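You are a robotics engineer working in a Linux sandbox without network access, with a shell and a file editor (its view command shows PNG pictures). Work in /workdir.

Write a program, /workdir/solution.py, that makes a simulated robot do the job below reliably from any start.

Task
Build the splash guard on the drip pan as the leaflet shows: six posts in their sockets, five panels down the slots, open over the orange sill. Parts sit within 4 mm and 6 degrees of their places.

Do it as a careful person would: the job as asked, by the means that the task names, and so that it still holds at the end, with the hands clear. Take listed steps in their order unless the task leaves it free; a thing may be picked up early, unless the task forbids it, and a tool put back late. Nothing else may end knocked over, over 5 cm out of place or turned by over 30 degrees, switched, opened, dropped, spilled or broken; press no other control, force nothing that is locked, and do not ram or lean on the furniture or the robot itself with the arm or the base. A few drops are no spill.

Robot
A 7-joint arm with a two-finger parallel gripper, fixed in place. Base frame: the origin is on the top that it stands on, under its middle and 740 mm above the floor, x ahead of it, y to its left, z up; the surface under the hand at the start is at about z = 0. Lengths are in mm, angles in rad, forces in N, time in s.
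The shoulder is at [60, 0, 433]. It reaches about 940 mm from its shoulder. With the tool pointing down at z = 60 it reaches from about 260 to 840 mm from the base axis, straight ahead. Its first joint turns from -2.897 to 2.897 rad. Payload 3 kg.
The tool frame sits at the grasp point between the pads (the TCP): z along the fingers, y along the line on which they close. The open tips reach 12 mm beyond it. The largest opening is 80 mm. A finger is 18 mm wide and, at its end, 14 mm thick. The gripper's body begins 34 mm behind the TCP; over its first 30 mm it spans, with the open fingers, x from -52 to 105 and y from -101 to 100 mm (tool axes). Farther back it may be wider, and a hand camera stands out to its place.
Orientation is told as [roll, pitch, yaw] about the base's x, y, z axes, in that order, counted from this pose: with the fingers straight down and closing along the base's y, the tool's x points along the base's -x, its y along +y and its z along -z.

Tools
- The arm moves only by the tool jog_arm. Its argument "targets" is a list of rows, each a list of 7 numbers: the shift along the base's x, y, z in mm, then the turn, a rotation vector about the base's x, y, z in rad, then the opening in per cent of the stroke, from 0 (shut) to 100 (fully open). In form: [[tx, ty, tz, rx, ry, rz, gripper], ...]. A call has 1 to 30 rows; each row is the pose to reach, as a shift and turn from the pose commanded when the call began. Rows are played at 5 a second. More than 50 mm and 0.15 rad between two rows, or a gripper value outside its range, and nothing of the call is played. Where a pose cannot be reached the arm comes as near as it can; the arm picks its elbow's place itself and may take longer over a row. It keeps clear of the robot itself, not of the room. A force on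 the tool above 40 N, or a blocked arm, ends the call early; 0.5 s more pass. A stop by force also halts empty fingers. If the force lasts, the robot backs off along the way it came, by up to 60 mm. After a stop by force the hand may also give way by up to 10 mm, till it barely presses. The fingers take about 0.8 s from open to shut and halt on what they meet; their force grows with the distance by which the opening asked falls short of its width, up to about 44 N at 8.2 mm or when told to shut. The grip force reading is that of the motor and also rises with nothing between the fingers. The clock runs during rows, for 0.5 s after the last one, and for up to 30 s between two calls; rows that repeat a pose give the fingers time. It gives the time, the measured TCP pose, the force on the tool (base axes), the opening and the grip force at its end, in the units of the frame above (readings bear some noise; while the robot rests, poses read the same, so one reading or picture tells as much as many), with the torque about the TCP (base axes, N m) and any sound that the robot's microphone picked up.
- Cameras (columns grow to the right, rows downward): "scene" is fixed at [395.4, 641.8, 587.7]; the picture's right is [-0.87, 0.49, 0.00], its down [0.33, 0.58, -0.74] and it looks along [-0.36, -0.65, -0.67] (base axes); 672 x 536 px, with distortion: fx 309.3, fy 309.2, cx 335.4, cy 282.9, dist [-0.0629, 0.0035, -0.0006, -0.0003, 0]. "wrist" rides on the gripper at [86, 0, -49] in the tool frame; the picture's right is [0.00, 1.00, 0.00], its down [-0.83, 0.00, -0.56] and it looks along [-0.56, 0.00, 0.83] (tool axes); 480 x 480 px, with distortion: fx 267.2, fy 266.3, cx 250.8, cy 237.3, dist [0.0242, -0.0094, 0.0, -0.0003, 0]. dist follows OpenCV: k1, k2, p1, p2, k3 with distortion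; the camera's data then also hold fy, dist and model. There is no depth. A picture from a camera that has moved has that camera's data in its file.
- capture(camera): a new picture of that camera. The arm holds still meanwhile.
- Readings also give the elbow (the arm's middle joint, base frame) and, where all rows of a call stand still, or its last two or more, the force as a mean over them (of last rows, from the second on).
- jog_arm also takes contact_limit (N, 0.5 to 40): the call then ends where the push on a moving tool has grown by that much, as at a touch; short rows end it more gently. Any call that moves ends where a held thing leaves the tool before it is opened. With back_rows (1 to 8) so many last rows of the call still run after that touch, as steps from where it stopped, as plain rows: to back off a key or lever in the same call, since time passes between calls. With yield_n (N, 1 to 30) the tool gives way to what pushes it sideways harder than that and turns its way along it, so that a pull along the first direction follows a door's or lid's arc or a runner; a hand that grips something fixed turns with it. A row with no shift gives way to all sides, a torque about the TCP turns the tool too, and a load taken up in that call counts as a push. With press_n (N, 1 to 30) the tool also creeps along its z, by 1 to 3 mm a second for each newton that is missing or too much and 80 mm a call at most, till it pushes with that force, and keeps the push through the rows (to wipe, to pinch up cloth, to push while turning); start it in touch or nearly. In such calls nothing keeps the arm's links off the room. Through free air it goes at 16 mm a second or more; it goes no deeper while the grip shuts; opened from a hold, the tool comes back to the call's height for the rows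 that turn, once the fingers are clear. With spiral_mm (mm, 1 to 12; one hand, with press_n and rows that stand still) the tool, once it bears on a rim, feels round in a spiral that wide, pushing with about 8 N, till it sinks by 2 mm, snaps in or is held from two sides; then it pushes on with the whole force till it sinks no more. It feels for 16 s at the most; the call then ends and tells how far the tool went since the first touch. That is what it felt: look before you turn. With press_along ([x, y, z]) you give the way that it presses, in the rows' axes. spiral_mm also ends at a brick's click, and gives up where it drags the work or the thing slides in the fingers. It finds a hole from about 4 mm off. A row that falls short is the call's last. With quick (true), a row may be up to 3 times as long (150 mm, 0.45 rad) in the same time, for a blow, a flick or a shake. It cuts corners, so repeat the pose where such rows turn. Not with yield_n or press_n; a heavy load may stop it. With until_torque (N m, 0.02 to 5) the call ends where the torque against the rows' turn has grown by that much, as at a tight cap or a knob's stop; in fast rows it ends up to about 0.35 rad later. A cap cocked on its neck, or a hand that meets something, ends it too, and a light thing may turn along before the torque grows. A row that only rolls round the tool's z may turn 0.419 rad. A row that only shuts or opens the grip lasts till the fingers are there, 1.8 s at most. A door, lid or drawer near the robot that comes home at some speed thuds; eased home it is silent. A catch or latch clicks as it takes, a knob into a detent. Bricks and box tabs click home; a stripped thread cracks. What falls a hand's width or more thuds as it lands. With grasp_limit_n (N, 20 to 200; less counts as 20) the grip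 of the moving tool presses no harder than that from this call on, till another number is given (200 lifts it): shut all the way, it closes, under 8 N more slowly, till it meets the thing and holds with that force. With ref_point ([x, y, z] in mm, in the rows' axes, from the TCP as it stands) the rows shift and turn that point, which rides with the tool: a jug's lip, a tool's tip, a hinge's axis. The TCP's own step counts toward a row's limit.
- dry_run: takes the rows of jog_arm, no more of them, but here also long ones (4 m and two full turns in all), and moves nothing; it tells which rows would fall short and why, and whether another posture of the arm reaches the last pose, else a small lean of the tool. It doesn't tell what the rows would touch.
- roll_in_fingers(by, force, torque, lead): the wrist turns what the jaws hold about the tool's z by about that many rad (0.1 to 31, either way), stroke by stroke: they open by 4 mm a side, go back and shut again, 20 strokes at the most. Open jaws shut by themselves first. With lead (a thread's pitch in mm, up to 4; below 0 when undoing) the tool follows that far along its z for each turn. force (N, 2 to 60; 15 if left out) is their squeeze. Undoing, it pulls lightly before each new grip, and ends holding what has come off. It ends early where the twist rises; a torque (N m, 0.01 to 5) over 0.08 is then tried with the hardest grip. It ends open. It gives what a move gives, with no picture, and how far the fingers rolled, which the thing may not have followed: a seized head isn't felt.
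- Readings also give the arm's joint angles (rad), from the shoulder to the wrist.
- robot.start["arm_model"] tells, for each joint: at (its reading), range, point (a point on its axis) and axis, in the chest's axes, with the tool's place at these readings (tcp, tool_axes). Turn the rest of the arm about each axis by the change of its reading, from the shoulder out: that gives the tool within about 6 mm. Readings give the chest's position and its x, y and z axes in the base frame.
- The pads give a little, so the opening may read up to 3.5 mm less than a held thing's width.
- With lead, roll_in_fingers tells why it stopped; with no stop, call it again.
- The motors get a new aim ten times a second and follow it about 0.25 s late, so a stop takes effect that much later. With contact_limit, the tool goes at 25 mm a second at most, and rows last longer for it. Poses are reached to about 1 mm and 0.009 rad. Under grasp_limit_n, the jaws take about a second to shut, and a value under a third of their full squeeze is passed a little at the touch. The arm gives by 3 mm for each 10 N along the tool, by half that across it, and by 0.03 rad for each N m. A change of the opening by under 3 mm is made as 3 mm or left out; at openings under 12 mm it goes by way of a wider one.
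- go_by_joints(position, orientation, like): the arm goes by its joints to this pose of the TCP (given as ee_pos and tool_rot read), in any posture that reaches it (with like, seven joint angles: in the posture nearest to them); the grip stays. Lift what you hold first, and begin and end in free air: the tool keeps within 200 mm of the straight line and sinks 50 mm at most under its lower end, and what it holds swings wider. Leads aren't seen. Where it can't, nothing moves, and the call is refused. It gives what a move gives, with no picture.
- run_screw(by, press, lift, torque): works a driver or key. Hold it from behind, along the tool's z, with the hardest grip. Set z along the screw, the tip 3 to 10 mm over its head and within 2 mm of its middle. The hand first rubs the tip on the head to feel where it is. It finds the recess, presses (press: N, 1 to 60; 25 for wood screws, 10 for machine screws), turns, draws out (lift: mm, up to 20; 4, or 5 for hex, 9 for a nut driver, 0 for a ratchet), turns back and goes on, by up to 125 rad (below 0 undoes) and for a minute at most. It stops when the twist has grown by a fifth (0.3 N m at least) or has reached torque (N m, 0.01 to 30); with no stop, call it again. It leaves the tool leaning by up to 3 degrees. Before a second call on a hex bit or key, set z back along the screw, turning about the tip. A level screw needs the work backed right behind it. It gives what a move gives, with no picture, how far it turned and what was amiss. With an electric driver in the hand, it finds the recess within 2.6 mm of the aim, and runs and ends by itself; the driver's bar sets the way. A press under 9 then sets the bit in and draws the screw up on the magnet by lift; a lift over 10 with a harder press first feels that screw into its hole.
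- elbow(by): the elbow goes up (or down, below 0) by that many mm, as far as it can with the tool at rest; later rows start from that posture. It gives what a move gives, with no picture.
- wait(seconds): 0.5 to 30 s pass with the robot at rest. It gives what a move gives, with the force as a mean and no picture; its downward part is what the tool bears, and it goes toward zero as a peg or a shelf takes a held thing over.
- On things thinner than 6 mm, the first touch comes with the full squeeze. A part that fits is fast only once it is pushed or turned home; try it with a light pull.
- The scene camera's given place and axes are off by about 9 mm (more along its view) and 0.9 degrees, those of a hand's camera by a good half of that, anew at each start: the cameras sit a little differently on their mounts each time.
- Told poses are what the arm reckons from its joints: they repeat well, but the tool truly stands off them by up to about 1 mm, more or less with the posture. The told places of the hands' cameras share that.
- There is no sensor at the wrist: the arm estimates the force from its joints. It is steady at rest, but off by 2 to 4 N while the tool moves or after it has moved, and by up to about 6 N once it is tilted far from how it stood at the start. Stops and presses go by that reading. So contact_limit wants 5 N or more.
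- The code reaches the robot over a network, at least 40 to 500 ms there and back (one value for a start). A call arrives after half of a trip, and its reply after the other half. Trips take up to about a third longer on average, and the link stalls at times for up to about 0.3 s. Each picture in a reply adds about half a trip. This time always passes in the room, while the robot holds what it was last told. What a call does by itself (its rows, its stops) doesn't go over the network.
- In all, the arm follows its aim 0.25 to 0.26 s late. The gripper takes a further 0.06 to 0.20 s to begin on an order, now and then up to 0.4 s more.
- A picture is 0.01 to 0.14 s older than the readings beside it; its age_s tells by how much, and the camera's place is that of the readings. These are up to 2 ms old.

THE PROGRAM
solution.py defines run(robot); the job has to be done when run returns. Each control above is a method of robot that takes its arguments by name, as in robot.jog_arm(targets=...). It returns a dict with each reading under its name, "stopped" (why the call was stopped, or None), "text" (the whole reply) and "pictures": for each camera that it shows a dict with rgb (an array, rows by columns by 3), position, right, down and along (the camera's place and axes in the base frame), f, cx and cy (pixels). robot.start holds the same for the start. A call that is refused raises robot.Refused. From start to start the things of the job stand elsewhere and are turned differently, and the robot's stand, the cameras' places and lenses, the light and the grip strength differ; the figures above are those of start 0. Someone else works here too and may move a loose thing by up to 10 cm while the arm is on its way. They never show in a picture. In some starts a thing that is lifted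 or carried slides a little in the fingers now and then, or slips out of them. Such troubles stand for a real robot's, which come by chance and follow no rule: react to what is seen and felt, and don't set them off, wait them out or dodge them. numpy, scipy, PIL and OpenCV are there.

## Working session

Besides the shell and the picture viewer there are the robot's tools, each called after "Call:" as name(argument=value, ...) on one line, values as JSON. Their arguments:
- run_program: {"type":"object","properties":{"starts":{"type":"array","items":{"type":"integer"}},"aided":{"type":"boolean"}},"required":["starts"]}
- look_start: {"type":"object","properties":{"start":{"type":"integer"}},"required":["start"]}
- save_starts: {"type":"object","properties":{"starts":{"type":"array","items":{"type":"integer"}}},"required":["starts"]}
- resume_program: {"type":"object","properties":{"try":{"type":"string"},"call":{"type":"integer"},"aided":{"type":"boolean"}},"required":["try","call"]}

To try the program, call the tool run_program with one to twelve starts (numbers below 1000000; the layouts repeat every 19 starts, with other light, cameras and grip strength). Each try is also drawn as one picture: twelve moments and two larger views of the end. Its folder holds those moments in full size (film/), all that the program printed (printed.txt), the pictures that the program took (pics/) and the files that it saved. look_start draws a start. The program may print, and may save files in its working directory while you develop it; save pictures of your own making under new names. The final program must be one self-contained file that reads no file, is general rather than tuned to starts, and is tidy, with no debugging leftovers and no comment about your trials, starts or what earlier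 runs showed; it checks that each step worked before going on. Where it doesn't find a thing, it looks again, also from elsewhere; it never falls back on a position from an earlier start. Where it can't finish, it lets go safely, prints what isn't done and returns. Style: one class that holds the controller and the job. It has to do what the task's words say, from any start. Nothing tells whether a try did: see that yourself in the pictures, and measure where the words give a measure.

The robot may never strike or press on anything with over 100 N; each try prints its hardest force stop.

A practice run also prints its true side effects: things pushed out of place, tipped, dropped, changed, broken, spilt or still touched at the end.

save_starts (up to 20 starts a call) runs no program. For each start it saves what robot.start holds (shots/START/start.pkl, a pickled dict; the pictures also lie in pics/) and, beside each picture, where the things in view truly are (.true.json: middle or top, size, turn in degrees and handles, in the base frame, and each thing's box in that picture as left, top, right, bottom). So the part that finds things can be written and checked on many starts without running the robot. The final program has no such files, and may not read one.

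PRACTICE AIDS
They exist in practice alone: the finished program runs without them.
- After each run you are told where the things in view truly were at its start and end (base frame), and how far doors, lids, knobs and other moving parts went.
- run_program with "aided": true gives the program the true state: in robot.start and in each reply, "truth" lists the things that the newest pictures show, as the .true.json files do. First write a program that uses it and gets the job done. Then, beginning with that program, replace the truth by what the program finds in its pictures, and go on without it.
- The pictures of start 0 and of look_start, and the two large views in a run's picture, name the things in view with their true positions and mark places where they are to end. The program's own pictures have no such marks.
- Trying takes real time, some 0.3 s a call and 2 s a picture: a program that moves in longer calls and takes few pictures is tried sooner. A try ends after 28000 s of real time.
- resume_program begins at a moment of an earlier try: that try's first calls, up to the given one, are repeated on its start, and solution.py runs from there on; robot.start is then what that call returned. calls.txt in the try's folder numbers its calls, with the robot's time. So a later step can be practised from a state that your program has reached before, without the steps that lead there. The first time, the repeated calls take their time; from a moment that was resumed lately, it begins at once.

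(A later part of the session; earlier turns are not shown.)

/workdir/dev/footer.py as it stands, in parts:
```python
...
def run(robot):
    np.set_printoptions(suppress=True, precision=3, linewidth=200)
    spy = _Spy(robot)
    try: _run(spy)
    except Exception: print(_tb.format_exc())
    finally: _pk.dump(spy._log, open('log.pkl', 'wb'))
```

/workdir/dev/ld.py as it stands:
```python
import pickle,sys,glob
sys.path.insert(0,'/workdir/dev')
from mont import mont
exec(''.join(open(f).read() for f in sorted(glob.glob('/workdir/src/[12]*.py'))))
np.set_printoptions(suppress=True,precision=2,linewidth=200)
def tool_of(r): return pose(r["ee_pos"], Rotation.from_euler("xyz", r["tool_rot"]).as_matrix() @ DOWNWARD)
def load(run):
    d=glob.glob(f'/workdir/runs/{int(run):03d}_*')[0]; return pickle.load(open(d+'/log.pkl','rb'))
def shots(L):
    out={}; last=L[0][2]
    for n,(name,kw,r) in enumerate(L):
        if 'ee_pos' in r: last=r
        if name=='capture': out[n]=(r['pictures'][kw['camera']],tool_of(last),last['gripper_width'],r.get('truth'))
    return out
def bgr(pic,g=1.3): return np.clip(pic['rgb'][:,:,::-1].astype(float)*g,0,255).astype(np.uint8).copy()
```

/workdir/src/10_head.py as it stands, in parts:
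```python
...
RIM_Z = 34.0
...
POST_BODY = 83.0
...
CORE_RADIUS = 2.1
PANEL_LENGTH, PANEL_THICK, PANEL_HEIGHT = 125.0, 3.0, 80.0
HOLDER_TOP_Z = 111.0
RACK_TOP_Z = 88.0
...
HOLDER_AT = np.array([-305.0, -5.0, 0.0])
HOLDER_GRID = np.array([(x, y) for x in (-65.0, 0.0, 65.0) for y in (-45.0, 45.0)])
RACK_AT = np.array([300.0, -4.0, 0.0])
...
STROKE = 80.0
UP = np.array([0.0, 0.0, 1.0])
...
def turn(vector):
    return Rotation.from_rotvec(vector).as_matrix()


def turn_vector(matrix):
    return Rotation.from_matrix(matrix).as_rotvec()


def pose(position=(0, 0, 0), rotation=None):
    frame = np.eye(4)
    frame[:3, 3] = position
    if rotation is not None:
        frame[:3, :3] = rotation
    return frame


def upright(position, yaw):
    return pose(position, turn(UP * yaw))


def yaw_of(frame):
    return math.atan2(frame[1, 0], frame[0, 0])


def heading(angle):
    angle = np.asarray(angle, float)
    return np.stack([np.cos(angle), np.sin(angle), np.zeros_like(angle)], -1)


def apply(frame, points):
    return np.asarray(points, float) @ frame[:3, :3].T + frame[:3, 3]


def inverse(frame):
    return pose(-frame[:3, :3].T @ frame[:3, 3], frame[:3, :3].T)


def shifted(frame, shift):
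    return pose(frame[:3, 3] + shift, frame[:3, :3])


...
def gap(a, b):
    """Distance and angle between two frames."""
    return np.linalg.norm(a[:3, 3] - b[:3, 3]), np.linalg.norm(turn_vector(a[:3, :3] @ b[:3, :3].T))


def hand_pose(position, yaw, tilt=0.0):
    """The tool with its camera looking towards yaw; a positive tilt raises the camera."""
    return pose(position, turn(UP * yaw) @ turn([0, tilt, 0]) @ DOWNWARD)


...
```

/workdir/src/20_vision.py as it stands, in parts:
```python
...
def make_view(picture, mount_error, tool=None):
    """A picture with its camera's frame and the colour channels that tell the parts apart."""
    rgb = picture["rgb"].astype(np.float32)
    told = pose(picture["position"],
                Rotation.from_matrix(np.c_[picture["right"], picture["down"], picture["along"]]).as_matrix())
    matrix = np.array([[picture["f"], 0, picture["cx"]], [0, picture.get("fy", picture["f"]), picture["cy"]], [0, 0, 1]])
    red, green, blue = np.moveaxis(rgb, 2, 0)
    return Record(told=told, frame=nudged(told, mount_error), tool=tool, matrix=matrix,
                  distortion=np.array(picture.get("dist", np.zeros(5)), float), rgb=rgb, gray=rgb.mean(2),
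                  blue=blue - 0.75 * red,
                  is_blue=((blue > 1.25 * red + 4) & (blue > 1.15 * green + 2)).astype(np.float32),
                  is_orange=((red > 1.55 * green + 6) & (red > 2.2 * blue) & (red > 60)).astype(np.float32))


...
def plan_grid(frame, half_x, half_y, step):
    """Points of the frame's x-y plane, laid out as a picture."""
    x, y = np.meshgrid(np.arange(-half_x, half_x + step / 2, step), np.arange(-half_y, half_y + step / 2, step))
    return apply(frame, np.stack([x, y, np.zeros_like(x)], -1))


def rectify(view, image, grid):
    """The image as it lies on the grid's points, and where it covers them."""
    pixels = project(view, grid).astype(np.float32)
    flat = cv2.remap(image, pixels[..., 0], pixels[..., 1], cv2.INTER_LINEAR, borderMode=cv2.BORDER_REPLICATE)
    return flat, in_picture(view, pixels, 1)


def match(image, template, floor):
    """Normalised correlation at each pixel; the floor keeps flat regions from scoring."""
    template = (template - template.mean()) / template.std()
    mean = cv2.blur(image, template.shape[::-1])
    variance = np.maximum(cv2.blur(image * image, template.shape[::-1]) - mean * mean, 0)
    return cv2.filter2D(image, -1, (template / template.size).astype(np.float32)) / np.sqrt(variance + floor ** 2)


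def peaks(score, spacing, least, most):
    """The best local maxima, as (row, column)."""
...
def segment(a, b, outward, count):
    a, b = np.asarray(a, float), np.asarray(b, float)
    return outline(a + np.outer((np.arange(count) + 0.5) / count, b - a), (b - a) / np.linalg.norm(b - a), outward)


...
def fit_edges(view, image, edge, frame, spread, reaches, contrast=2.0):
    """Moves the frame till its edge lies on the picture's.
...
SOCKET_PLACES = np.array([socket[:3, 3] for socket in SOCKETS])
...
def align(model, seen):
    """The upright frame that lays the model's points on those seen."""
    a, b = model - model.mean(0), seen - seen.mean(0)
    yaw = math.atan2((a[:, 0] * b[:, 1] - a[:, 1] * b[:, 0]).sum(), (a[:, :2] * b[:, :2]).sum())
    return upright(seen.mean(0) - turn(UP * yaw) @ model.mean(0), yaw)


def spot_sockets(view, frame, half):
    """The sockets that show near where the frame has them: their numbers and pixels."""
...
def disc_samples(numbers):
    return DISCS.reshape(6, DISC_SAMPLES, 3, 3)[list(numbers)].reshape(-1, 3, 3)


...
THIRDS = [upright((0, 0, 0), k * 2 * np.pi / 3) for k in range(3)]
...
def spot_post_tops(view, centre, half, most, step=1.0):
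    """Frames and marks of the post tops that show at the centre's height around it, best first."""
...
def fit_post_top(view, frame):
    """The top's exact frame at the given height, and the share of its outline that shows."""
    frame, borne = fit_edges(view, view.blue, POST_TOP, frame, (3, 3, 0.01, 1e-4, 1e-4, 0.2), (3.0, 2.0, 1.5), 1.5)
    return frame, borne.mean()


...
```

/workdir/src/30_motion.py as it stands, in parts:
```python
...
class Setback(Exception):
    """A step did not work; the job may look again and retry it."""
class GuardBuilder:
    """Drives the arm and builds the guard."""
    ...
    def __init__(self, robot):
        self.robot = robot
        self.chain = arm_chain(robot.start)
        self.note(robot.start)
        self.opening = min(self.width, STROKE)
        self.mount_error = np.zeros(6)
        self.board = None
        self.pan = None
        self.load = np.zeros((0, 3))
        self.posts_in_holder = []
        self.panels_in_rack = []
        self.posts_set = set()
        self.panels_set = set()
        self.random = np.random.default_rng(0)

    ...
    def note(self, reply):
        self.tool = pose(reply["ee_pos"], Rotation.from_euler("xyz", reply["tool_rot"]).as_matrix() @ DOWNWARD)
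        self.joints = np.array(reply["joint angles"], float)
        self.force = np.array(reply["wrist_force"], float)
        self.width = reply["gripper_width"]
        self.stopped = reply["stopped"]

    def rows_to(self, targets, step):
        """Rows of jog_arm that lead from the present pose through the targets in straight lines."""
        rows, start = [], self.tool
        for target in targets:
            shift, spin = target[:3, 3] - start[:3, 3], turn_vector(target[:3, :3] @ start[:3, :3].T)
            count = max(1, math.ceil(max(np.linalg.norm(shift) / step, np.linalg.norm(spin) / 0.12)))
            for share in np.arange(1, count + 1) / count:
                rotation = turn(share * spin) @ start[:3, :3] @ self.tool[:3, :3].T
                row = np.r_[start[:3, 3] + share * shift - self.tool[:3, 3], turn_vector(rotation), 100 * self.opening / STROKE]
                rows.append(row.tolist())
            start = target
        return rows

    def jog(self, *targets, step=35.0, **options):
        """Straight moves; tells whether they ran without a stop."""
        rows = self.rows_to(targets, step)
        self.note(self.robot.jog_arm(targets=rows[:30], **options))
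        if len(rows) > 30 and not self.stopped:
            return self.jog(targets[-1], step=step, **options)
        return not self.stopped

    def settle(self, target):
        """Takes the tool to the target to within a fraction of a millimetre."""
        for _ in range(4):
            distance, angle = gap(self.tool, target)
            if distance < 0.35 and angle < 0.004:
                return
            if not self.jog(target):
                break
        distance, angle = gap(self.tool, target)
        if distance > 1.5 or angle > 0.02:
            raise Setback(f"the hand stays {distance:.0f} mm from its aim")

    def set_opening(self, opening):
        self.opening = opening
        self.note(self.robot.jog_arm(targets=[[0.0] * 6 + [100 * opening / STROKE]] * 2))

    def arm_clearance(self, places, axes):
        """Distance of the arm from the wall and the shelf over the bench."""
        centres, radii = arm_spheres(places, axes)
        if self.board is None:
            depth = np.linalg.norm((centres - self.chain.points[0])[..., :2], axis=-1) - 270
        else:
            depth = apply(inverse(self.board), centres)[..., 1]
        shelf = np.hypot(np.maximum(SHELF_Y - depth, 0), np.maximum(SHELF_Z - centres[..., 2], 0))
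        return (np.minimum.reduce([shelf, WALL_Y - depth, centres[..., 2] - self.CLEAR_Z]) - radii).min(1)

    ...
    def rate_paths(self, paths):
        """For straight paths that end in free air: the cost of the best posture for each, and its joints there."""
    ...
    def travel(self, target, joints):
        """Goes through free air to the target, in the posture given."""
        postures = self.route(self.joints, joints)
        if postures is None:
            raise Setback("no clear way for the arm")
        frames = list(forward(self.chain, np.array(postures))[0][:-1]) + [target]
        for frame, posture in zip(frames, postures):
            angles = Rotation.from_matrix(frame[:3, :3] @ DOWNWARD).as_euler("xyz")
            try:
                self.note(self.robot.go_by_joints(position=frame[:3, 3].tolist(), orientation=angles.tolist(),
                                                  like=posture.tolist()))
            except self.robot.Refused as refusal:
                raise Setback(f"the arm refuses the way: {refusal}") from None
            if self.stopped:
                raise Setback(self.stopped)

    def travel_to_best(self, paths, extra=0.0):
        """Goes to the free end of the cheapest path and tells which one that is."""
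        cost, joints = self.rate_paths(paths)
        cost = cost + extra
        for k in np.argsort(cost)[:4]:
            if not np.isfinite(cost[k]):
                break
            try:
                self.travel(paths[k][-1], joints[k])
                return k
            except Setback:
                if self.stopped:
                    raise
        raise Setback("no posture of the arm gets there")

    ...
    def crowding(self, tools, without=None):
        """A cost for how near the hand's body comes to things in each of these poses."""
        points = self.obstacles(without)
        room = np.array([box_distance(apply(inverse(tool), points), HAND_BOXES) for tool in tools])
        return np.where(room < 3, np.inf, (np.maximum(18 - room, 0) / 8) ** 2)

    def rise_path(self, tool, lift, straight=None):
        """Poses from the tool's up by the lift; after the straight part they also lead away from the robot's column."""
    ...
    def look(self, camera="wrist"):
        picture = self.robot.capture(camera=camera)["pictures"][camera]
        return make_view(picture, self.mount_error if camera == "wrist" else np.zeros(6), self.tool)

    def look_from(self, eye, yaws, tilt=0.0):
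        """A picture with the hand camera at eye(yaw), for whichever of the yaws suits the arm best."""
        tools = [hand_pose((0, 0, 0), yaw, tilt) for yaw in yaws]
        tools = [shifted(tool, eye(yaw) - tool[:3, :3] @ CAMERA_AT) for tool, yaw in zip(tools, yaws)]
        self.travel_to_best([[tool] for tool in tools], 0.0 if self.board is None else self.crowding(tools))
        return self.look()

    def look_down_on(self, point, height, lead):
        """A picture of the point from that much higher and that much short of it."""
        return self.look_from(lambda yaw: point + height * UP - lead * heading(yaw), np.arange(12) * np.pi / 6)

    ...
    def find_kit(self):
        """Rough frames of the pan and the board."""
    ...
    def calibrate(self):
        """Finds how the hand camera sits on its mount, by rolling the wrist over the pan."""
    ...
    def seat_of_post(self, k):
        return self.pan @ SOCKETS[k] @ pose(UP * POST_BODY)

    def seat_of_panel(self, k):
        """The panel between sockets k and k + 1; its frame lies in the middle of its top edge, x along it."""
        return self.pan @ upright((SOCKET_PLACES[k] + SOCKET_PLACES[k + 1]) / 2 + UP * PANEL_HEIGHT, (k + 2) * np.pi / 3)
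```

View /workdir/pics/a.png

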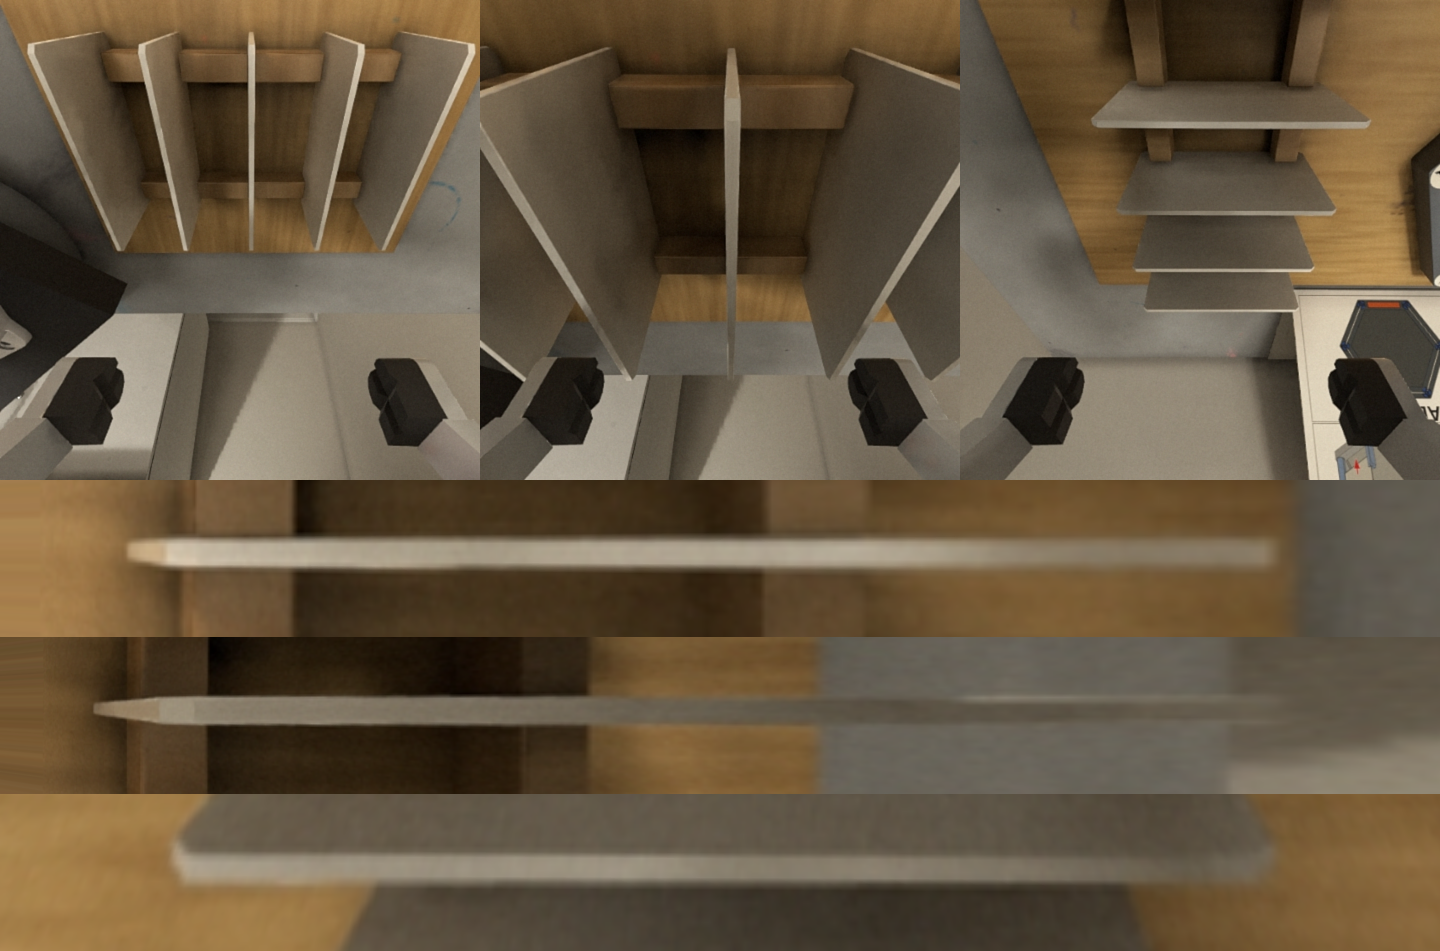

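```bash
cd /workdir; cat > src/22_panel.py <<'EOF'
# ---------------------------------------------------------------- panels
# A panel's frame lies in the middle of its top edge, x along it, z up.

HALVES = [upright((0, 0, 0), k * np.pi) for k in range(2)]
EDGE_HALF = PANEL_LENGTH / 2 - PANEL_CHAMFER
PANEL_TOP = np.concatenate([segment((-EDGE_HALF + 2, side * PANEL_THICK / 2, 0), (EDGE_HALF - 2, side * PANEL_THICK / 2, 0),
                                    (0, side, 0), 24) for side in (-1, 1)])


def spot_panel_tops(view, frame, half_x, half_y, most):
    """Frames and marks of the bright top edges that lie about along the frame's x, best first."""
    step = 0.75
    offsets = plan_grid(pose(), PANEL_LENGTH / 2 + 6, 6, step)
    template = (np.clip((PANEL_THICK / 2 - np.abs(offsets[..., 1])) / step + 0.5, 0, 1)
                * np.clip((PANEL_LENGTH / 2 - 1 - np.abs(offsets[..., 0])) / step + 0.5, 0, 1))
    rows, columns = np.array(template.shape) // 2
    found = []
    for yaw in np.radians(np.arange(-4.5, 4.6, 1.5)):
        turned = frame @ upright((0, 0, 0), yaw)
        grid = plan_grid(turned, half_x + columns * step, half_y + rows * step, step)
        flat, covered = rectify(view, view.white, grid)
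        ridge = cv2.morphologyEx(flat, cv2.MORPH_TOPHAT, np.ones((11, 1)))
        score = (match(np.minimum(ridge, 0.2), template, 0.015) * covered)[rows:-rows, columns:-columns]
        grid, best = grid[rows:-rows, columns:-columns], score.argmax(1)
        for row, _ in peaks(score.max(1, keepdims=True), 15 / step, 0.35, most + 2):
            found.append((pose(grid[row, best[row]], turned[:3, :3]), score[row, best[row]]))
    tops = []
    for top, mark in sorted(found, key=lambda item: -item[1]):
        if all(abs((top[:3, 3] - other[:3, 3]) @ frame[:3, 1]) > 15 for other, _ in tops):
            tops.append((top, mark))
    return tops[:most]


def fit_panel_top(view, frame):
    """The top edge's exact line at the given height, and the share of its outline that shows."""
    frame, borne = fit_edges(view, view.white, PANEL_TOP, frame, (0.01, 2, 0.01, 1e-4, 1e-4, 0.03), (2.5, 1.5), 0.02)
    return frame, borne.mean()


EOF
python3 - <<'EOF'
import re
p='/workdir/src/10_head.py'; s=open(p).read()
s=s.replace("PANEL_LENGTH, PANEL_THICK, PANEL_HEIGHT = 125.0, 3.0, 80.0","PANEL_LENGTH, PANEL_THICK, PANEL_HEIGHT, PANEL_CHAMFER = 125.0, 3.0, 80.0, 3.5")
open(p,'w').write(s)
p='/workdir/src/20_vision.py'; s=open(p).read()
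s=s.replace("blue=blue - 0.75 * red,","blue=blue - 0.75 * red, white=np.log(0.7 * blue + 0.3 * green + 10),")
open(p,'w').write(s)
p='/workdir/src/30_motion.py'; s=open(p).read()
a=s.index("    def rows_to"); b=s.index("    def arm_clearance")
s=s[:a]+'''    def rows_to(self, targets, step):
        """Poses that lead from the present aim through the targets in straight lines."""
        poses, start = [], self.aim
        for target in targets:
            shift, spin = target[:3, 3] - start[:3, 3], turn_vector(target[:3, :3] @ start[:3, :3].T)
            count = max(1, math.ceil(max(np.linalg.norm(shift) / step, np.linalg.norm(spin) / 0.12)))
            poses += [pose(start[:3, 3] + share * shift, turn(share * spin) @ start[:3, :3])
                      for share in np.arange(1, count + 1) / count]
            start = target
        return poses

    def as_rows(self, poses):
        return [np.r_[frame[:3, 3] - self.aim[:3, 3], turn_vector(frame[:3, :3] @ self.aim[:3, :3].T),
                      100 * self.opening / STROKE].tolist() for frame in poses]

    def jog(self, *targets, step=35.0, **options):
        """Straight moves; tells whether they ran to their end."""
        poses = self.rows_to(targets, step)
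        for first in range(0, len(poses), 30):
            batch = poses[first:first + 30]
            self.note(self.robot.jog_arm(targets=self.as_rows(batch), **options))
            distance, angle = gap(self.tool, batch[-1])
            if self.stopped or distance > 4 or angle > 0.04:
                self.aim = self.tool
                return False
            self.aim = batch[-1]
        return True

    def glide(self, *targets, **options):
        """Straight moves through free air."""
        if not self.jog(*targets, **options):
            raise Setback(self.stopped or "the hand falls short of its aim")

    def can_jog(self, *targets):
        return not self.robot.dry_run(targets=self.as_rows(targets)).get("would fall short")

    def set_opening(self, opening):
        self.opening = opening
        self.note(self.robot.jog_arm(targets=self.as_rows([self.aim] * 2)))

'''+s[b:]
s=s.replace("        self.opening = min(self.width, STROKE)\n","        self.aim = self.tool\n        self.opening = min(self.width, STROKE)\n")
s=s.replace("""            if self.stopped:
                raise Setback(self.stopped)

    def travel_to_best""","""            self.aim = self.tool if self.stopped else frame
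            if self.stopped:
                raise Setback(self.stopped)

    def travel_to_best""")
s=s.replace("""                self.travel(paths[k][-1], joints[k])
                return k
""","""                self.travel(paths[k][-1], joints[k])
                if len(paths[k]) == 1 or self.can_jog(*paths[k][-2::-1]):
                    return k
""")
open(p,'w').write(s)
EOF
python3 - <<'EOF'
exec(open('/workdir/dev/ld.py').read())
L=load(2); P=[r['pictures']['wrist'] for t,r in L if t=='panel']
m=np.array([0.9,-2.4,12.3,.005,.003,-.003]); B=upright((529,83,0),np.radians(-135))
for p in P:
    v=make_view(p,m)
    for f,mk in spot_panel_tops(v,B@pose((300,-4,88)),40,140,7):
        f,s=fit_panel_top(v,f); l=inverse(B)@f; print(l[:2,3],round(np.degrees(yaw_of(l)),1),round(mk,2),round(s,2))
    print()
EOF
cat > dev/job1.py <<'EOF'
    def survey_holder(self):
        centre = apply(self.board, HOLDER_AT + UP * HOLDER_TOP_Z)
        view = self.look_down_on(centre, 220, 90)
        tops = [fit_post_top(view, f)+(m,) for f, m in spot_post_tops(view, centre, 150, 8)]
        print('tops', [(round(s,2), round(float(m),2)) for f,s,m in tops])
        self.posts_in_holder = [f for f,s,m in tops if s>0.5][:6]
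        if len(self.posts_in_holder)==6:
            seen=np.array([f[:3,3]*(1,1,0) for f in self.posts_in_holder]); model=np.c_[HOLDER_GRID,np.zeros(6)]+HOLDER_AT
            near=np.linalg.norm(apply(self.board,model)[None]-seen[:,None],axis=2).argmin(1)
            self.board=align(model[near],seen)
        print('board', self.board[:3,3], np.degrees(yaw_of(self.board)))

    def survey_rack(self):
        rack = self.board@pose(RACK_AT + UP*RACK_TOP_Z); by=yaw_of(self.board)
        view=self.look_from(lambda yaw: rack[:3,3] + 230*UP - 110*heading(yaw), [by+np.pi/2,by-np.pi/2])
        tops=[fit_panel_top(view,f)+(m,) for f,m in spot_panel_tops(view,rack,40,140,7)]
        print('panels', [((inverse(self.board)@f)[:2,3].round(1).tolist(),round(s,2), round(float(m),2)) for f,s,m in tops])
        self.panels_in_rack=[f for f,s,m in tops if s>0.5][:5]

    def track_pan(self, view):
        numbers, pixels = spot_sockets(view, self.pan, 8)
        numbers=[k for k in numbers if k not in self.posts_set]
        if not numbers: raise Setback('pan lost')
        frame, borne = fit_edges(view, view.gray, disc_samples(numbers), self.pan, (3,3,.3,.002,.002,.02), (4,2,1.5), 3)
        print('pan', numbers, borne.reshape(-1,32).mean(1).round(2), frame[:3,3].round(2), np.degrees(yaw_of(frame)).round(2))
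        self.pan = upright(np.r_[frame[:2,3],RIM_Z],yaw_of(frame))

    def set_post(self, k):
        post = min(self.posts_in_holder, key=lambda f: np.linalg.norm(f[:2,3]-self.chain.points[0,:2]))
        opts = [(y, t) for t in np.radians([0, 12, -12, 20, -20]) for y in np.arange(6)*np.pi/3]
        grasps = [hand_pose((0,0,-12), y, t) for y,t in opts]
        picks = [self.rise_path(post@g, 128) for g in grasps]
        seats = [self.seat_of_post(k)@g for g in grasps]
        pc = self.rate_paths([self.rise_path(s,122,45) for s in seats])[0] + self.crowding(seats)
        pc = np.tile(pc.reshape(5,3,2).min(1,keepdims=True),(1,3,1)).ravel()
        extra = pc + self.crowding([p[0] for p in picks], post) + np.array([abs(t)*8+(0.5 if i%2==0 else 0) for i,(y,t) in enumerate(opts)])
        i = self.travel_to_best(picks, extra); g = grasps[i]; print('grasp', np.degrees(opts[i]), self.joints)
        self.opening = 44
        self.glide(shifted(post@g, UP*70)); view = self.look()
        (f,m), = spot_post_tops(view, post[:3,3], 10, 1); f, s = fit_post_top(view, f)
        f = min([f@t for t in THIRDS], key=lambda x: gap(x,post)[1]); print('refit', (f[:3,3]-post[:3,3]).round(2), np.degrees(gap(f,post)[1]).round(1), m, s)
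        self.posts_in_holder = [p for p in self.posts_in_holder if p is not post]; post = f
        self.glide(shifted(post@g, UP*32), post@g)
        held = inverse(self.tool)@post; self.set_opening(0)
        print('HELD post', held.ravel().round(4).tolist())
        self.glide(shifted(self.aim, UP*25), shifted(self.aim, UP*128))
        self.look()
        self.load = apply(held, [(0,0,-102)])
        seats = [self.seat_of_post(k)@t@inverse(held) for t in THIRDS]
        paths = [self.rise_path(s,122,45) for s in seats]
        i = self.travel_to_best(paths, self.crowding(seats))
        aim = lambda h: shifted(self.seat_of_post(k)@THIRDS[i]@inverse(held), UP*h)
        self.glide(paths[i][3], aim(62)); self.track_pan(self.look())
        self.glide(aim(25))
        self.jog(aim(-3), step=4, contact_limit=8); print('INSERT', k, (self.tool[:3,3]-aim(0)[:3,3]).round(1), self.force, self.stopped)
        self.set_opening(40); self.load = np.zeros((0,3)); self.posts_set.add(k)
        self.glide(*self.rise_path(self.aim,80,30)[2::2]); view=self.look()
        f,s=fit_post_top(view,self.seat_of_post(k)); print('seat',(f[:3,3]-self.seat_of_post(k)[:3,3]).round(2),np.degrees(gap(f,self.seat_of_post(k))[1]).round(1),s)

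    def set_panel(self, k):
        panel = max(self.panels_in_rack, key=lambda f: np.linalg.norm(f[:2,3]-self.chain.points[0,:2]))
        opts = [(y, dx, t) for y in (0,np.pi) for dx,t in [(0,0),(18,0),(-18,0),(34,0),(-34,0),(34,15),(52,20),(52,32),(52,44)]]
        grasps = [hand_pose(dx*heading(y)-9*UP, y, np.radians(t)) for y,dx,t in opts]
        picks = [self.rise_path(panel@g, 135, 30) for g in grasps]
        seats = [self.seat_of_panel(k)@g for g in grasps]
        seats = [shifted(s,UP*26*(o[1]>40)) for s,o in zip(seats,opts)]
        pc = self.rate_paths([self.rise_path(s,110,90) for s in seats])[0] + self.crowding(seats)
        pc = np.tile(pc.reshape(2,-1).min(0),2)
        extra = pc + self.crowding([p[0] for p in picks], panel) + np.array([abs(dx)/10+t/8+4*(dx>40) for y,dx,t in opts])
        print('costs',extra.round(1),self.rate_paths(picks)[0].round(1))
        self.set_opening(26)
        i = self.travel_to_best(picks, extra); g = grasps[i]; print('grasp', opts[i], self.joints); short=26*(opts[i][1]>40)
        self.glide(picks[i][3]); view=self.look()
        f,s=fit_panel_top(view,panel); print('refit', (inverse(panel)@f)[:3,3].round(2), np.degrees(gap(f,panel)[1]).round(1), s)
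        self.panels_in_rack = [p for p in self.panels_in_rack if p is not panel]; panel=f
        self.glide(shifted(panel@g,UP*30), panel@g)
        held = inverse(self.tool)@panel; self.set_opening(0)
        print('HELD panel', held.ravel().round(4).tolist())
        self.glide(*self.rise_path(self.aim,135,30)[2:]); self.look()
        self.load = apply(held, [(x,0,-80) for x in (-62,62)])
        seats = [shifted(self.seat_of_panel(k)@t@inverse(held),UP*short) for t in HALVES]
        paths = [self.rise_path(s,110-short,90-short) for s in seats]
        i = self.travel_to_best(paths, self.crowding(seats))
        seat=self.seat_of_panel(k); side=seat[:3,1]*np.sign(seat[:3,1]@(seat[:3,3]-self.chain.points[0]))
        self.glide(shifted(seat@HALVES[i]@inverse(held),UP*105+side*28)); view=self.look(); self.look('scene')
        tops=[]
        for j in (k,k+1):
            (f,m),=spot_post_tops(view,self.seat_of_post(j)[:3,3],10,1); f,s=fit_post_top(view,f); tops.append(f[:3,3]); print('top',(f[:3,3]-self.seat_of_post(j)[:3,3]).round(1),round(float(m),2),round(s,2))
        self.pan=shifted(align(SOCKET_PLACES[k:k+2],np.array(tops)),-UP*POST_BODY)
        aim = lambda h: shifted(self.seat_of_panel(k)@HALVES[i]@inverse(held), UP*h)
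        self.glide(aim(100),aim(88))
        self.jog(aim(short or -3), step=4, contact_limit=8); print('INSERT', k, (self.tool[:3,3]-aim(0)[:3,3]).round(1), self.force, self.stopped)
        self.set_opening(20); self.load = np.zeros((0,3)); self.panels_set.add(k)
        self.glide(shifted(self.aim,UP*30),shifted(aim(90),side*50)); self.look()

    def build(self):
        self.find_kit(); self.calibrate(); print('mount', self.mount_error.round(4).tolist(), self.pan[:3,3].round(2), np.degrees(yaw_of(self.pan)))
        self.survey_holder()
        for k in sorted(range(6), key=lambda k: -apply(inverse(self.board), self.seat_of_post(k)[:3,3])[1]):
            self.set_post(k)
        self.survey_rack()
        for k in sorted(range(5), key=lambda k: -apply(inverse(self.board), self.seat_of_panel(k)[:3,3])[1]):
            self.set_panel(k)
        self.look_down_on(self.pan[:3,3],300,90)

def run(robot):
    GuardBuilder(robot).build()
EOF
cat > dev/build.sh <<'EOF'
cd /workdir; cat src/[123]* ${1:-src/4*} dev/footer.py > solution.py; python3 -c "import ast;ast.parse(open('solution.py').read())"
EOF
python3 - <<'EOF'
p='/workdir/dev/footer.py'; s=open(p).read()
s=s.replace("    finally: _pk.dump(spy._log, open('log.pkl', 'wb'))","    finally: _pk.dump(spy._log, open('log.pkl', 'wb'))\n    print(' ' * 3000)")
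open(p,'w').write(s)
EOF
sh dev/build.sh dev/job1.py
```

```text
[300.5   43.78] 0.1 0.89 1.0
[301.25  92.01] 0.1 0.87 1.0
[ 302.   -101.26] -0.0 0.86 1.0
[300.5   -4.61] 0.0 0.83 1.0
[301.25 -52.95] 0.0 0.82 1.0
[302.07 -30.07] -2.2 0.38 0.42

[306.5  -53.57] 0.0 0.81 0.98
[260.    -4.64] 1.0 0.59 0.38
[311.24  44.4 ] 0.1 0.52 0.71
[ 337.68 -102.68] -0.4 0.36 0.35

[301.25  -4.36] 0.1 0.91 1.0
[301.25  91.15] 0.2 0.83 1.0
[301.25 -52.4 ] 0.0 0.83 1.0
[300.5   43.53] 0.2 0.79 1.0
```

Call:
run_program(starts=[14,7], aided=true)

```text
start 14: the program ran to its end; ended at 129 s after 86 calls; force stops 0; side effects: guard post0 is still touched; picture: runs/008_start14/film.png
truly, at the start (base frame, mm): hexagonal drip pan middle [384.0, 73.0, 27.0], turned -54.0 degrees; slotted corner post middle [685.0, 310.0, 60.0], turned -135.0 degrees; slotted corner post middle [639.0, 264.0, 60.0], turned -110.0 degrees; slotted corner post middle [593.0, 218.0, 60.0], turned -85.0 degrees; slotted corner post middle [748.0, 246.0, 60.0], turned -60.0 degrees; slotted corner post middle [702.0, 200.0, 60.0], turned -35.0 degrees; slotted corner post middle [656.0, 154.0, 60.0], turned -10.0 degrees; guard panel middle [175.0, -129.0, 48.0], turned -135.0 degrees; guard panel middle [209.0, -163.0, 48.0], turned -135.0 degrees; guard panel middle [243.0, -197.0, 48.0], turned -135.0 degrees; guard panel middle [277.0, -231.0, 48.0], turned -135.0 degrees; guard panel middle [311.0, -265.0, 48.0], turned -135.0 degrees; splash guard leaflet middle [647.0, -177.0, 133.0], turned -135.0 degrees; splash guard kit board middle [458.0, 13.0, 14.0], turned -135.0 degrees
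truly, at the end (base frame, mm): hexagonal drip pan middle [383.0, 72.0, 27.0], turned -55.0 degrees; slotted corner post middle [685.0, 309.0, 188.0], turned -135.0 degrees; slotted corner post middle [748.0, 246.0, 60.0], turned -60.0 degrees; slotted corner post middle [439.0, 195.0, 66.0], turned -55.0 degrees; rumpled yellow t-shirt middle [806.0, 443.0, 36.0], its own corners (two of the hem, then the upper outer ends) [[863.0, 498.0, 2.0], [819.0, 440.0, 2.0], [707.0, 475.0, 1.0], [904.0, 423.0, 1.0]], the middle of its top edge [739.0, 393.0, 5.0], 19% lying open; splash guard kit board middle [458.0, 13.0, 14.0], turned -135.0 degrees

start 7: the program ran to its end; ended at 63 s after 53 calls; force stops 0; side effects: none; picture: runs/008_start7/film.png
truly, at the start (base frame, mm): hexagonal drip pan middle [401.0, -185.0, 27.0], turned -2.0 degrees; slotted corner post middle [803.0, -265.0, 60.0], turned 180.0 degrees; slotted corner post middle [738.0, -265.0, 60.0], turned -155.0 degrees; slotted corner post middle [673.0, -265.0, 60.0], turned -130.0 degrees; slotted corner post middle [803.0, -355.0, 60.0], turned -105.0 degrees; slotted corner post middle [738.0, -355.0, 60.0], turned -80.0 degrees; slotted corner post middle [673.0, -355.0, 60.0], turned -55.0 degrees; guard panel middle [133.0, -215.0, 48.0], turned 180.0 degrees; guard panel middle [133.0, -263.0, 48.0], turned 180.0 degrees; guard panel middle [133.0, -311.0, 48.0], turned 180.0 degrees; guard panel middle [133.0, -359.0, 48.0], turned 180.0 degrees; guard panel middle [133.0, -407.0, 48.0], turned 180.0 degrees; splash guard kit board middle [433.0, -315.0, 14.0], turned 180.0 degrees
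truly, at the end (base frame, mm): hexagonal drip pan middle [400.0, -186.0, 27.0], turned -2.0 degrees; slotted corner post middle [803.0, -265.0, 60.0], turned 180.0 degrees; slotted corner post middle [739.0, -266.0, 60.0], turned -156.0 degrees; slotted corner post middle [464.0, -305.0, 66.0], turned 178.0 degrees; slotted corner post middle [803.0, -355.0, 60.0], turned -105.0 degrees; slotted corner post middle [738.0, -355.0, 60.0], turned -80.0 degrees; slotted corner post middle [328.0, -300.0, 66.0], turned -122.0 degrees; guard panel middle [133.0, -215.0, 48.0], turned -180.0 degrees; guard panel middle [133.0, -263.0, 48.0], turned -180.0 degrees; guard panel middle [133.0, -311.0, 48.0], turned -180.0 degrees; guard panel middle [133.0, -359.0, 48.0], turned -180.0 degrees; guard panel middle [133.0, -407.0, 48.0], turned -180.0 degrees; rumpled yellow t-shirt middle [983.0, -257.0, 36.0], its own corners (two of the hem, then the upper outer ends) [[1063.0, -257.0, 2.0], [990.0, -268.0, 2.0], [936.0, -165.0, 1.0], [1038.0, -340.0, 1.0]], the middle of its top edge [901.0, -244.0, 5.0], 19% lying open; splash guard kit board middle [433.0, -315.0, 14.0], turned -180.0 degrees
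```

```bash
cd /workdir && ls runs && wc -l src/* dev/* && for d in runs/008*; do echo == $d; grep -v '^  #' $d/printed.txt | grep -v '^\s*$' | cut -c1-220 | tail -50; done
```

```text
002_start11
003_start14
004_start14
005_start11
006_start7
007_start11
008_start14
008_start7
  175 src/10_head.py
  321 src/20_vision.py
   39 src/22_panel.py
  284 src/30_motion.py
   41 dev/ba0.py
   40 dev/base.py
    1 dev/build.sh
   35 dev/cam.py
   28 dev/e1.py
   25 dev/e2.py
   29 dev/e3.py
    8 dev/e4.py
    9 dev/e5.py
   28 dev/footer.py
  107 dev/job1.py
   24 dev/kin.py
   15 dev/ld.py
   10 dev/mont.py
   20 dev/ov.py
   15 dev/t1.py
   20 dev/tri.py
 1274 total
== runs/008_start14
mount [-4.4285, 0.4396, 2.0223, -0.0035, 0.0003, 0.0039] [383.26  72.92  34.  ] -114.20456872046813
tops [(np.float64(0.97), 0.85), (np.float64(0.99), 0.84), (np.float64(0.99), 0.83), (np.float64(1.0), 0.83), (np.float64(0.96), 0.83), (np.float64(0.99), 0.83)]
board [457.375  13.422   0.   ] -134.83828096438825
grasp [60.  0.] [-1.777 -0.677  2.138  2.086  0.801  0.826 -1.791]
refit [1.35 0.63 0.  ] 0.4 0.74670154 0.8666666666666667
HELD post [-0.5033, -0.8641, 0.002, 0.0069, -0.8641, 0.5033, -0.0, -0.0694, -0.001, -0.0017, -1.0, -11.9005, 0.0, 0.0, 0.0, 1.0]
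pan [1, 2] [1. 1.] [383.1   73.    34.05] -114.12
INSERT 1 [ 0.5 -0.2 -0.4] [ 2.3 -0.8  1.7] stopped in row 7: the force on the tool changed by as much as was asked; the commanded pose now lies on the row's line, as far along as the tool got
seat [ 0.66 -0.09  0.  ] 0.4 0.9733333333333334
grasp [300.   0.] [-2.005 -0.771  2.175  1.92   0.817  0.908 -1.114]
refit [1.47 1.13 0.  ] 1.4 0.6393369 0.8
HELD post [-0.4977, 0.8673, 0.0, -0.132, 0.8673, 0.4977, 0.004, 0.09, 0.0035, 0.002, -1.0, -12.7003, 0.0, 0.0, 0.0, 1.0]
pan [2, 3] [1. 1.] [383.31  72.57  34.25] -114.23
INSERT 2 [0.4 0.1 0.3] [-0.7 -1.3  2.3] stopped in row 8: the force on the tool changed by as much as was asked; the commanded pose now lies on the row's line, as far along as the tool got
seat [0.45 0.41 0.  ] 0.9 0.8933333333333333
grasp [120.  20.] [-1.805 -0.777  2.243  1.939  0.387  0.656 -1.977]
refit [0.3  0.28 0.  ] 0.4 0.8268262 1.0
HELD post [0.4696, -0.814, 0.342, 4.144, -0.8662, -0.4997, -0.0, -0.0647, 0.1709, -0.2962, -0.9397, -12.0073, 0.0, 0.0, 0.0, 1.0]
pan [0] [0.78] [383.17  72.94  34.  ] -114.33
INSERT 0 [0.2 0.2 0.3] [0.9 0.8 3.2] stopped in row 7: the force on the tool changed by as much as was asked; the commanded pose now lies on the row's line, as far along as the tool got
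seat [-0.36  0.29  0.  ] 0.0 0.9733333333333334
grasp [300.   0.] [-2.121 -0.86   2.276  1.676  0.764  0.979 -0.559]
refit [1.64 0.3  0.  ] 0.0 0.7199165 0.8933333333333333
HELD post [-0.4983, 0.867, 0.0, -0.0283, 0.867, 0.4982, -0.004, -0.2912, -0.0035, -0.002, -1.0, -11.9995, 0.0, 0.0, 0.0, 1.0]
pan [3] [1.] [383.34  72.17  33.99] -114.49
INSERT 3 [0.2 0.4 0. ] [-0.5  0.3  1.6] stopped in row 7: the force on the tool changed by as much as was asked; the commanded pose now lies on the row's line, as far along as the tool got
seat [0.4  0.58 0.  ] 0.0 0.92
grasp [ 0. 12.] [-2.096 -0.859  2.456  1.538  0.365  0.963 -1.531]
refit [ 0.53 -0.23  0.  ] 0.5 0.8074239 1.0
HELD post [-0.9782, 0.0021, 0.2075, 2.6006, 0.0015, 1.0, -0.0029, 0.6238, -0.2075, -0.0026, -0.9782, -11.3089, 0.0, 0.0, 0.0, 1.0]
Traceback (most recent call last):
  File "solution.py", line 951, in run
    try: _run(spy)
         ~~~~^^^^^
  File "solution.py", line 926, in run
    GuardBuilder(robot).build()
    ~~~~~~~~~~~~~~~~~~~~~~~~~^^
  File "solution.py", line 919, in build
    self.set_post(k)
    ~~~~~~~~~~~~~^^^
  File "solution.py", line 870, in set_post
    i = self.travel_to_best(paths, self.crowding(seats))
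  File "solution.py", line 724, in travel_to_best
    raise Setback("no posture of the arm gets there")
<run_path>.Setback: no posture of the arm gets there
== runs/008_start7
mount [-0.7314, -2.6883, 0.0883, -0.0048, -0.0054, 0.0116] [ 401.39 -184.63   34.  ] -62.73574757389724
tops [(np.float64(1.0), 0.87), (np.float64(0.88), 0.86), (np.float64(1.0), 0.83), (np.float64(0.97), 0.83), (np.float64(0.99), 0.77), (np.float64(0.96), 0.72)]
board [ 432.719 -310.764    0.   ] 179.34663548828132
grasp [60.  0.] [-0.424  0.606  0.023  1.744 -0.023  0.794 -3.327]
refit [-0.9  -1.99  0.  ] 0.7 0.77006775 0.92
HELD post [-0.5048, -0.8632, -0.004, 0.2563, -0.8632, 0.5048, 0.002, 0.0563, 0.0003, 0.0045, -1.0, -11.7014, 0.0, 0.0, 0.0, 1.0]
pan [0, 1, 2, 4, 5] [1.   1.   1.   1.   0.88] [ 402.69 -184.67   34.53] -62.74
INSERT 0 [ 0.6 -0.3 12.6] [ 0.5 -0.6  1. ] stopped in row 6: the force on the tool changed by as much as was asked; the commanded pose now lies on the row's line, as far along as the tool got
seat [-0.09  1.2   0.  ] 0.3 0.9466666666666667
grasp [60.  0.] [-0.361  0.731 -0.201  1.541  0.173  0.885 -2.796]
refit [0.73 0.14 0.  ] 0.5 0.7921945 0.8666666666666667
HELD post [-0.497, -0.8678, 0.003, 0.0604, -0.8678, 0.497, -0.0, -0.1606, -0.0015, -0.0026, -1.0, -11.6001, 0.0, 0.0, 0.0, 1.0]
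pan [1, 3, 4, 5] [1. 1. 1. 1.] [ 403.09 -186.     34.72] -62.67
INSERT 5 [-0.2 -0.1 -0.7] [ 0.3 -1.4  0.4] stopped in row 7: the force on the tool changed by as much as was asked; the commanded pose now lies on the row's line, as far along as the tool got
seat [-0.42  0.63 -0.  ] 0.7 0.8266666666666667
grasp [60.  0.] [-0.384  0.791  0.019  1.419 -0.023  0.934 -2.88 ]
refit [-1.68 -0.57  0.  ] 1.5 0.8133743 0.8533333333333334
HELD post [-0.4974, -0.8675, -0.004, -0.8511, -0.8675, 0.4974, -0.003, 0.0227, 0.0046, 0.002, -1.0, -11.697, 0.0, 0.0, 0.0, 1.0]
Traceback (most recent call last):
  File "solution.py", line 951, in run
    try: _run(spy)
         ~~~~^^^^^
  File "solution.py", line 926, in run
    GuardBuilder(robot).build()
    ~~~~~~~~~~~~~~~~~~~~~~~~~^^
  File "solution.py", line 919, in build
    self.set_post(k)
    ~~~~~~~~~~~~~^^^
  File "solution.py", line 865, in set_post
    self.glide(shifted(self.aim, UP*25), shifted(self.aim, UP*128))
    ~~~~~~~~~~^^^^^^^^^^^^^^^^^^^^^^^^^^^^^^^^^^^^^^^^^^^^^^^^^^^^^
  File "solution.py", line 603, in glide
    raise Setback(self.stopped or "the hand falls short of its aim")
<run_path>.Setback: stopped in row 4: the held thing left the tool; the commanded pose is now the measured one
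```

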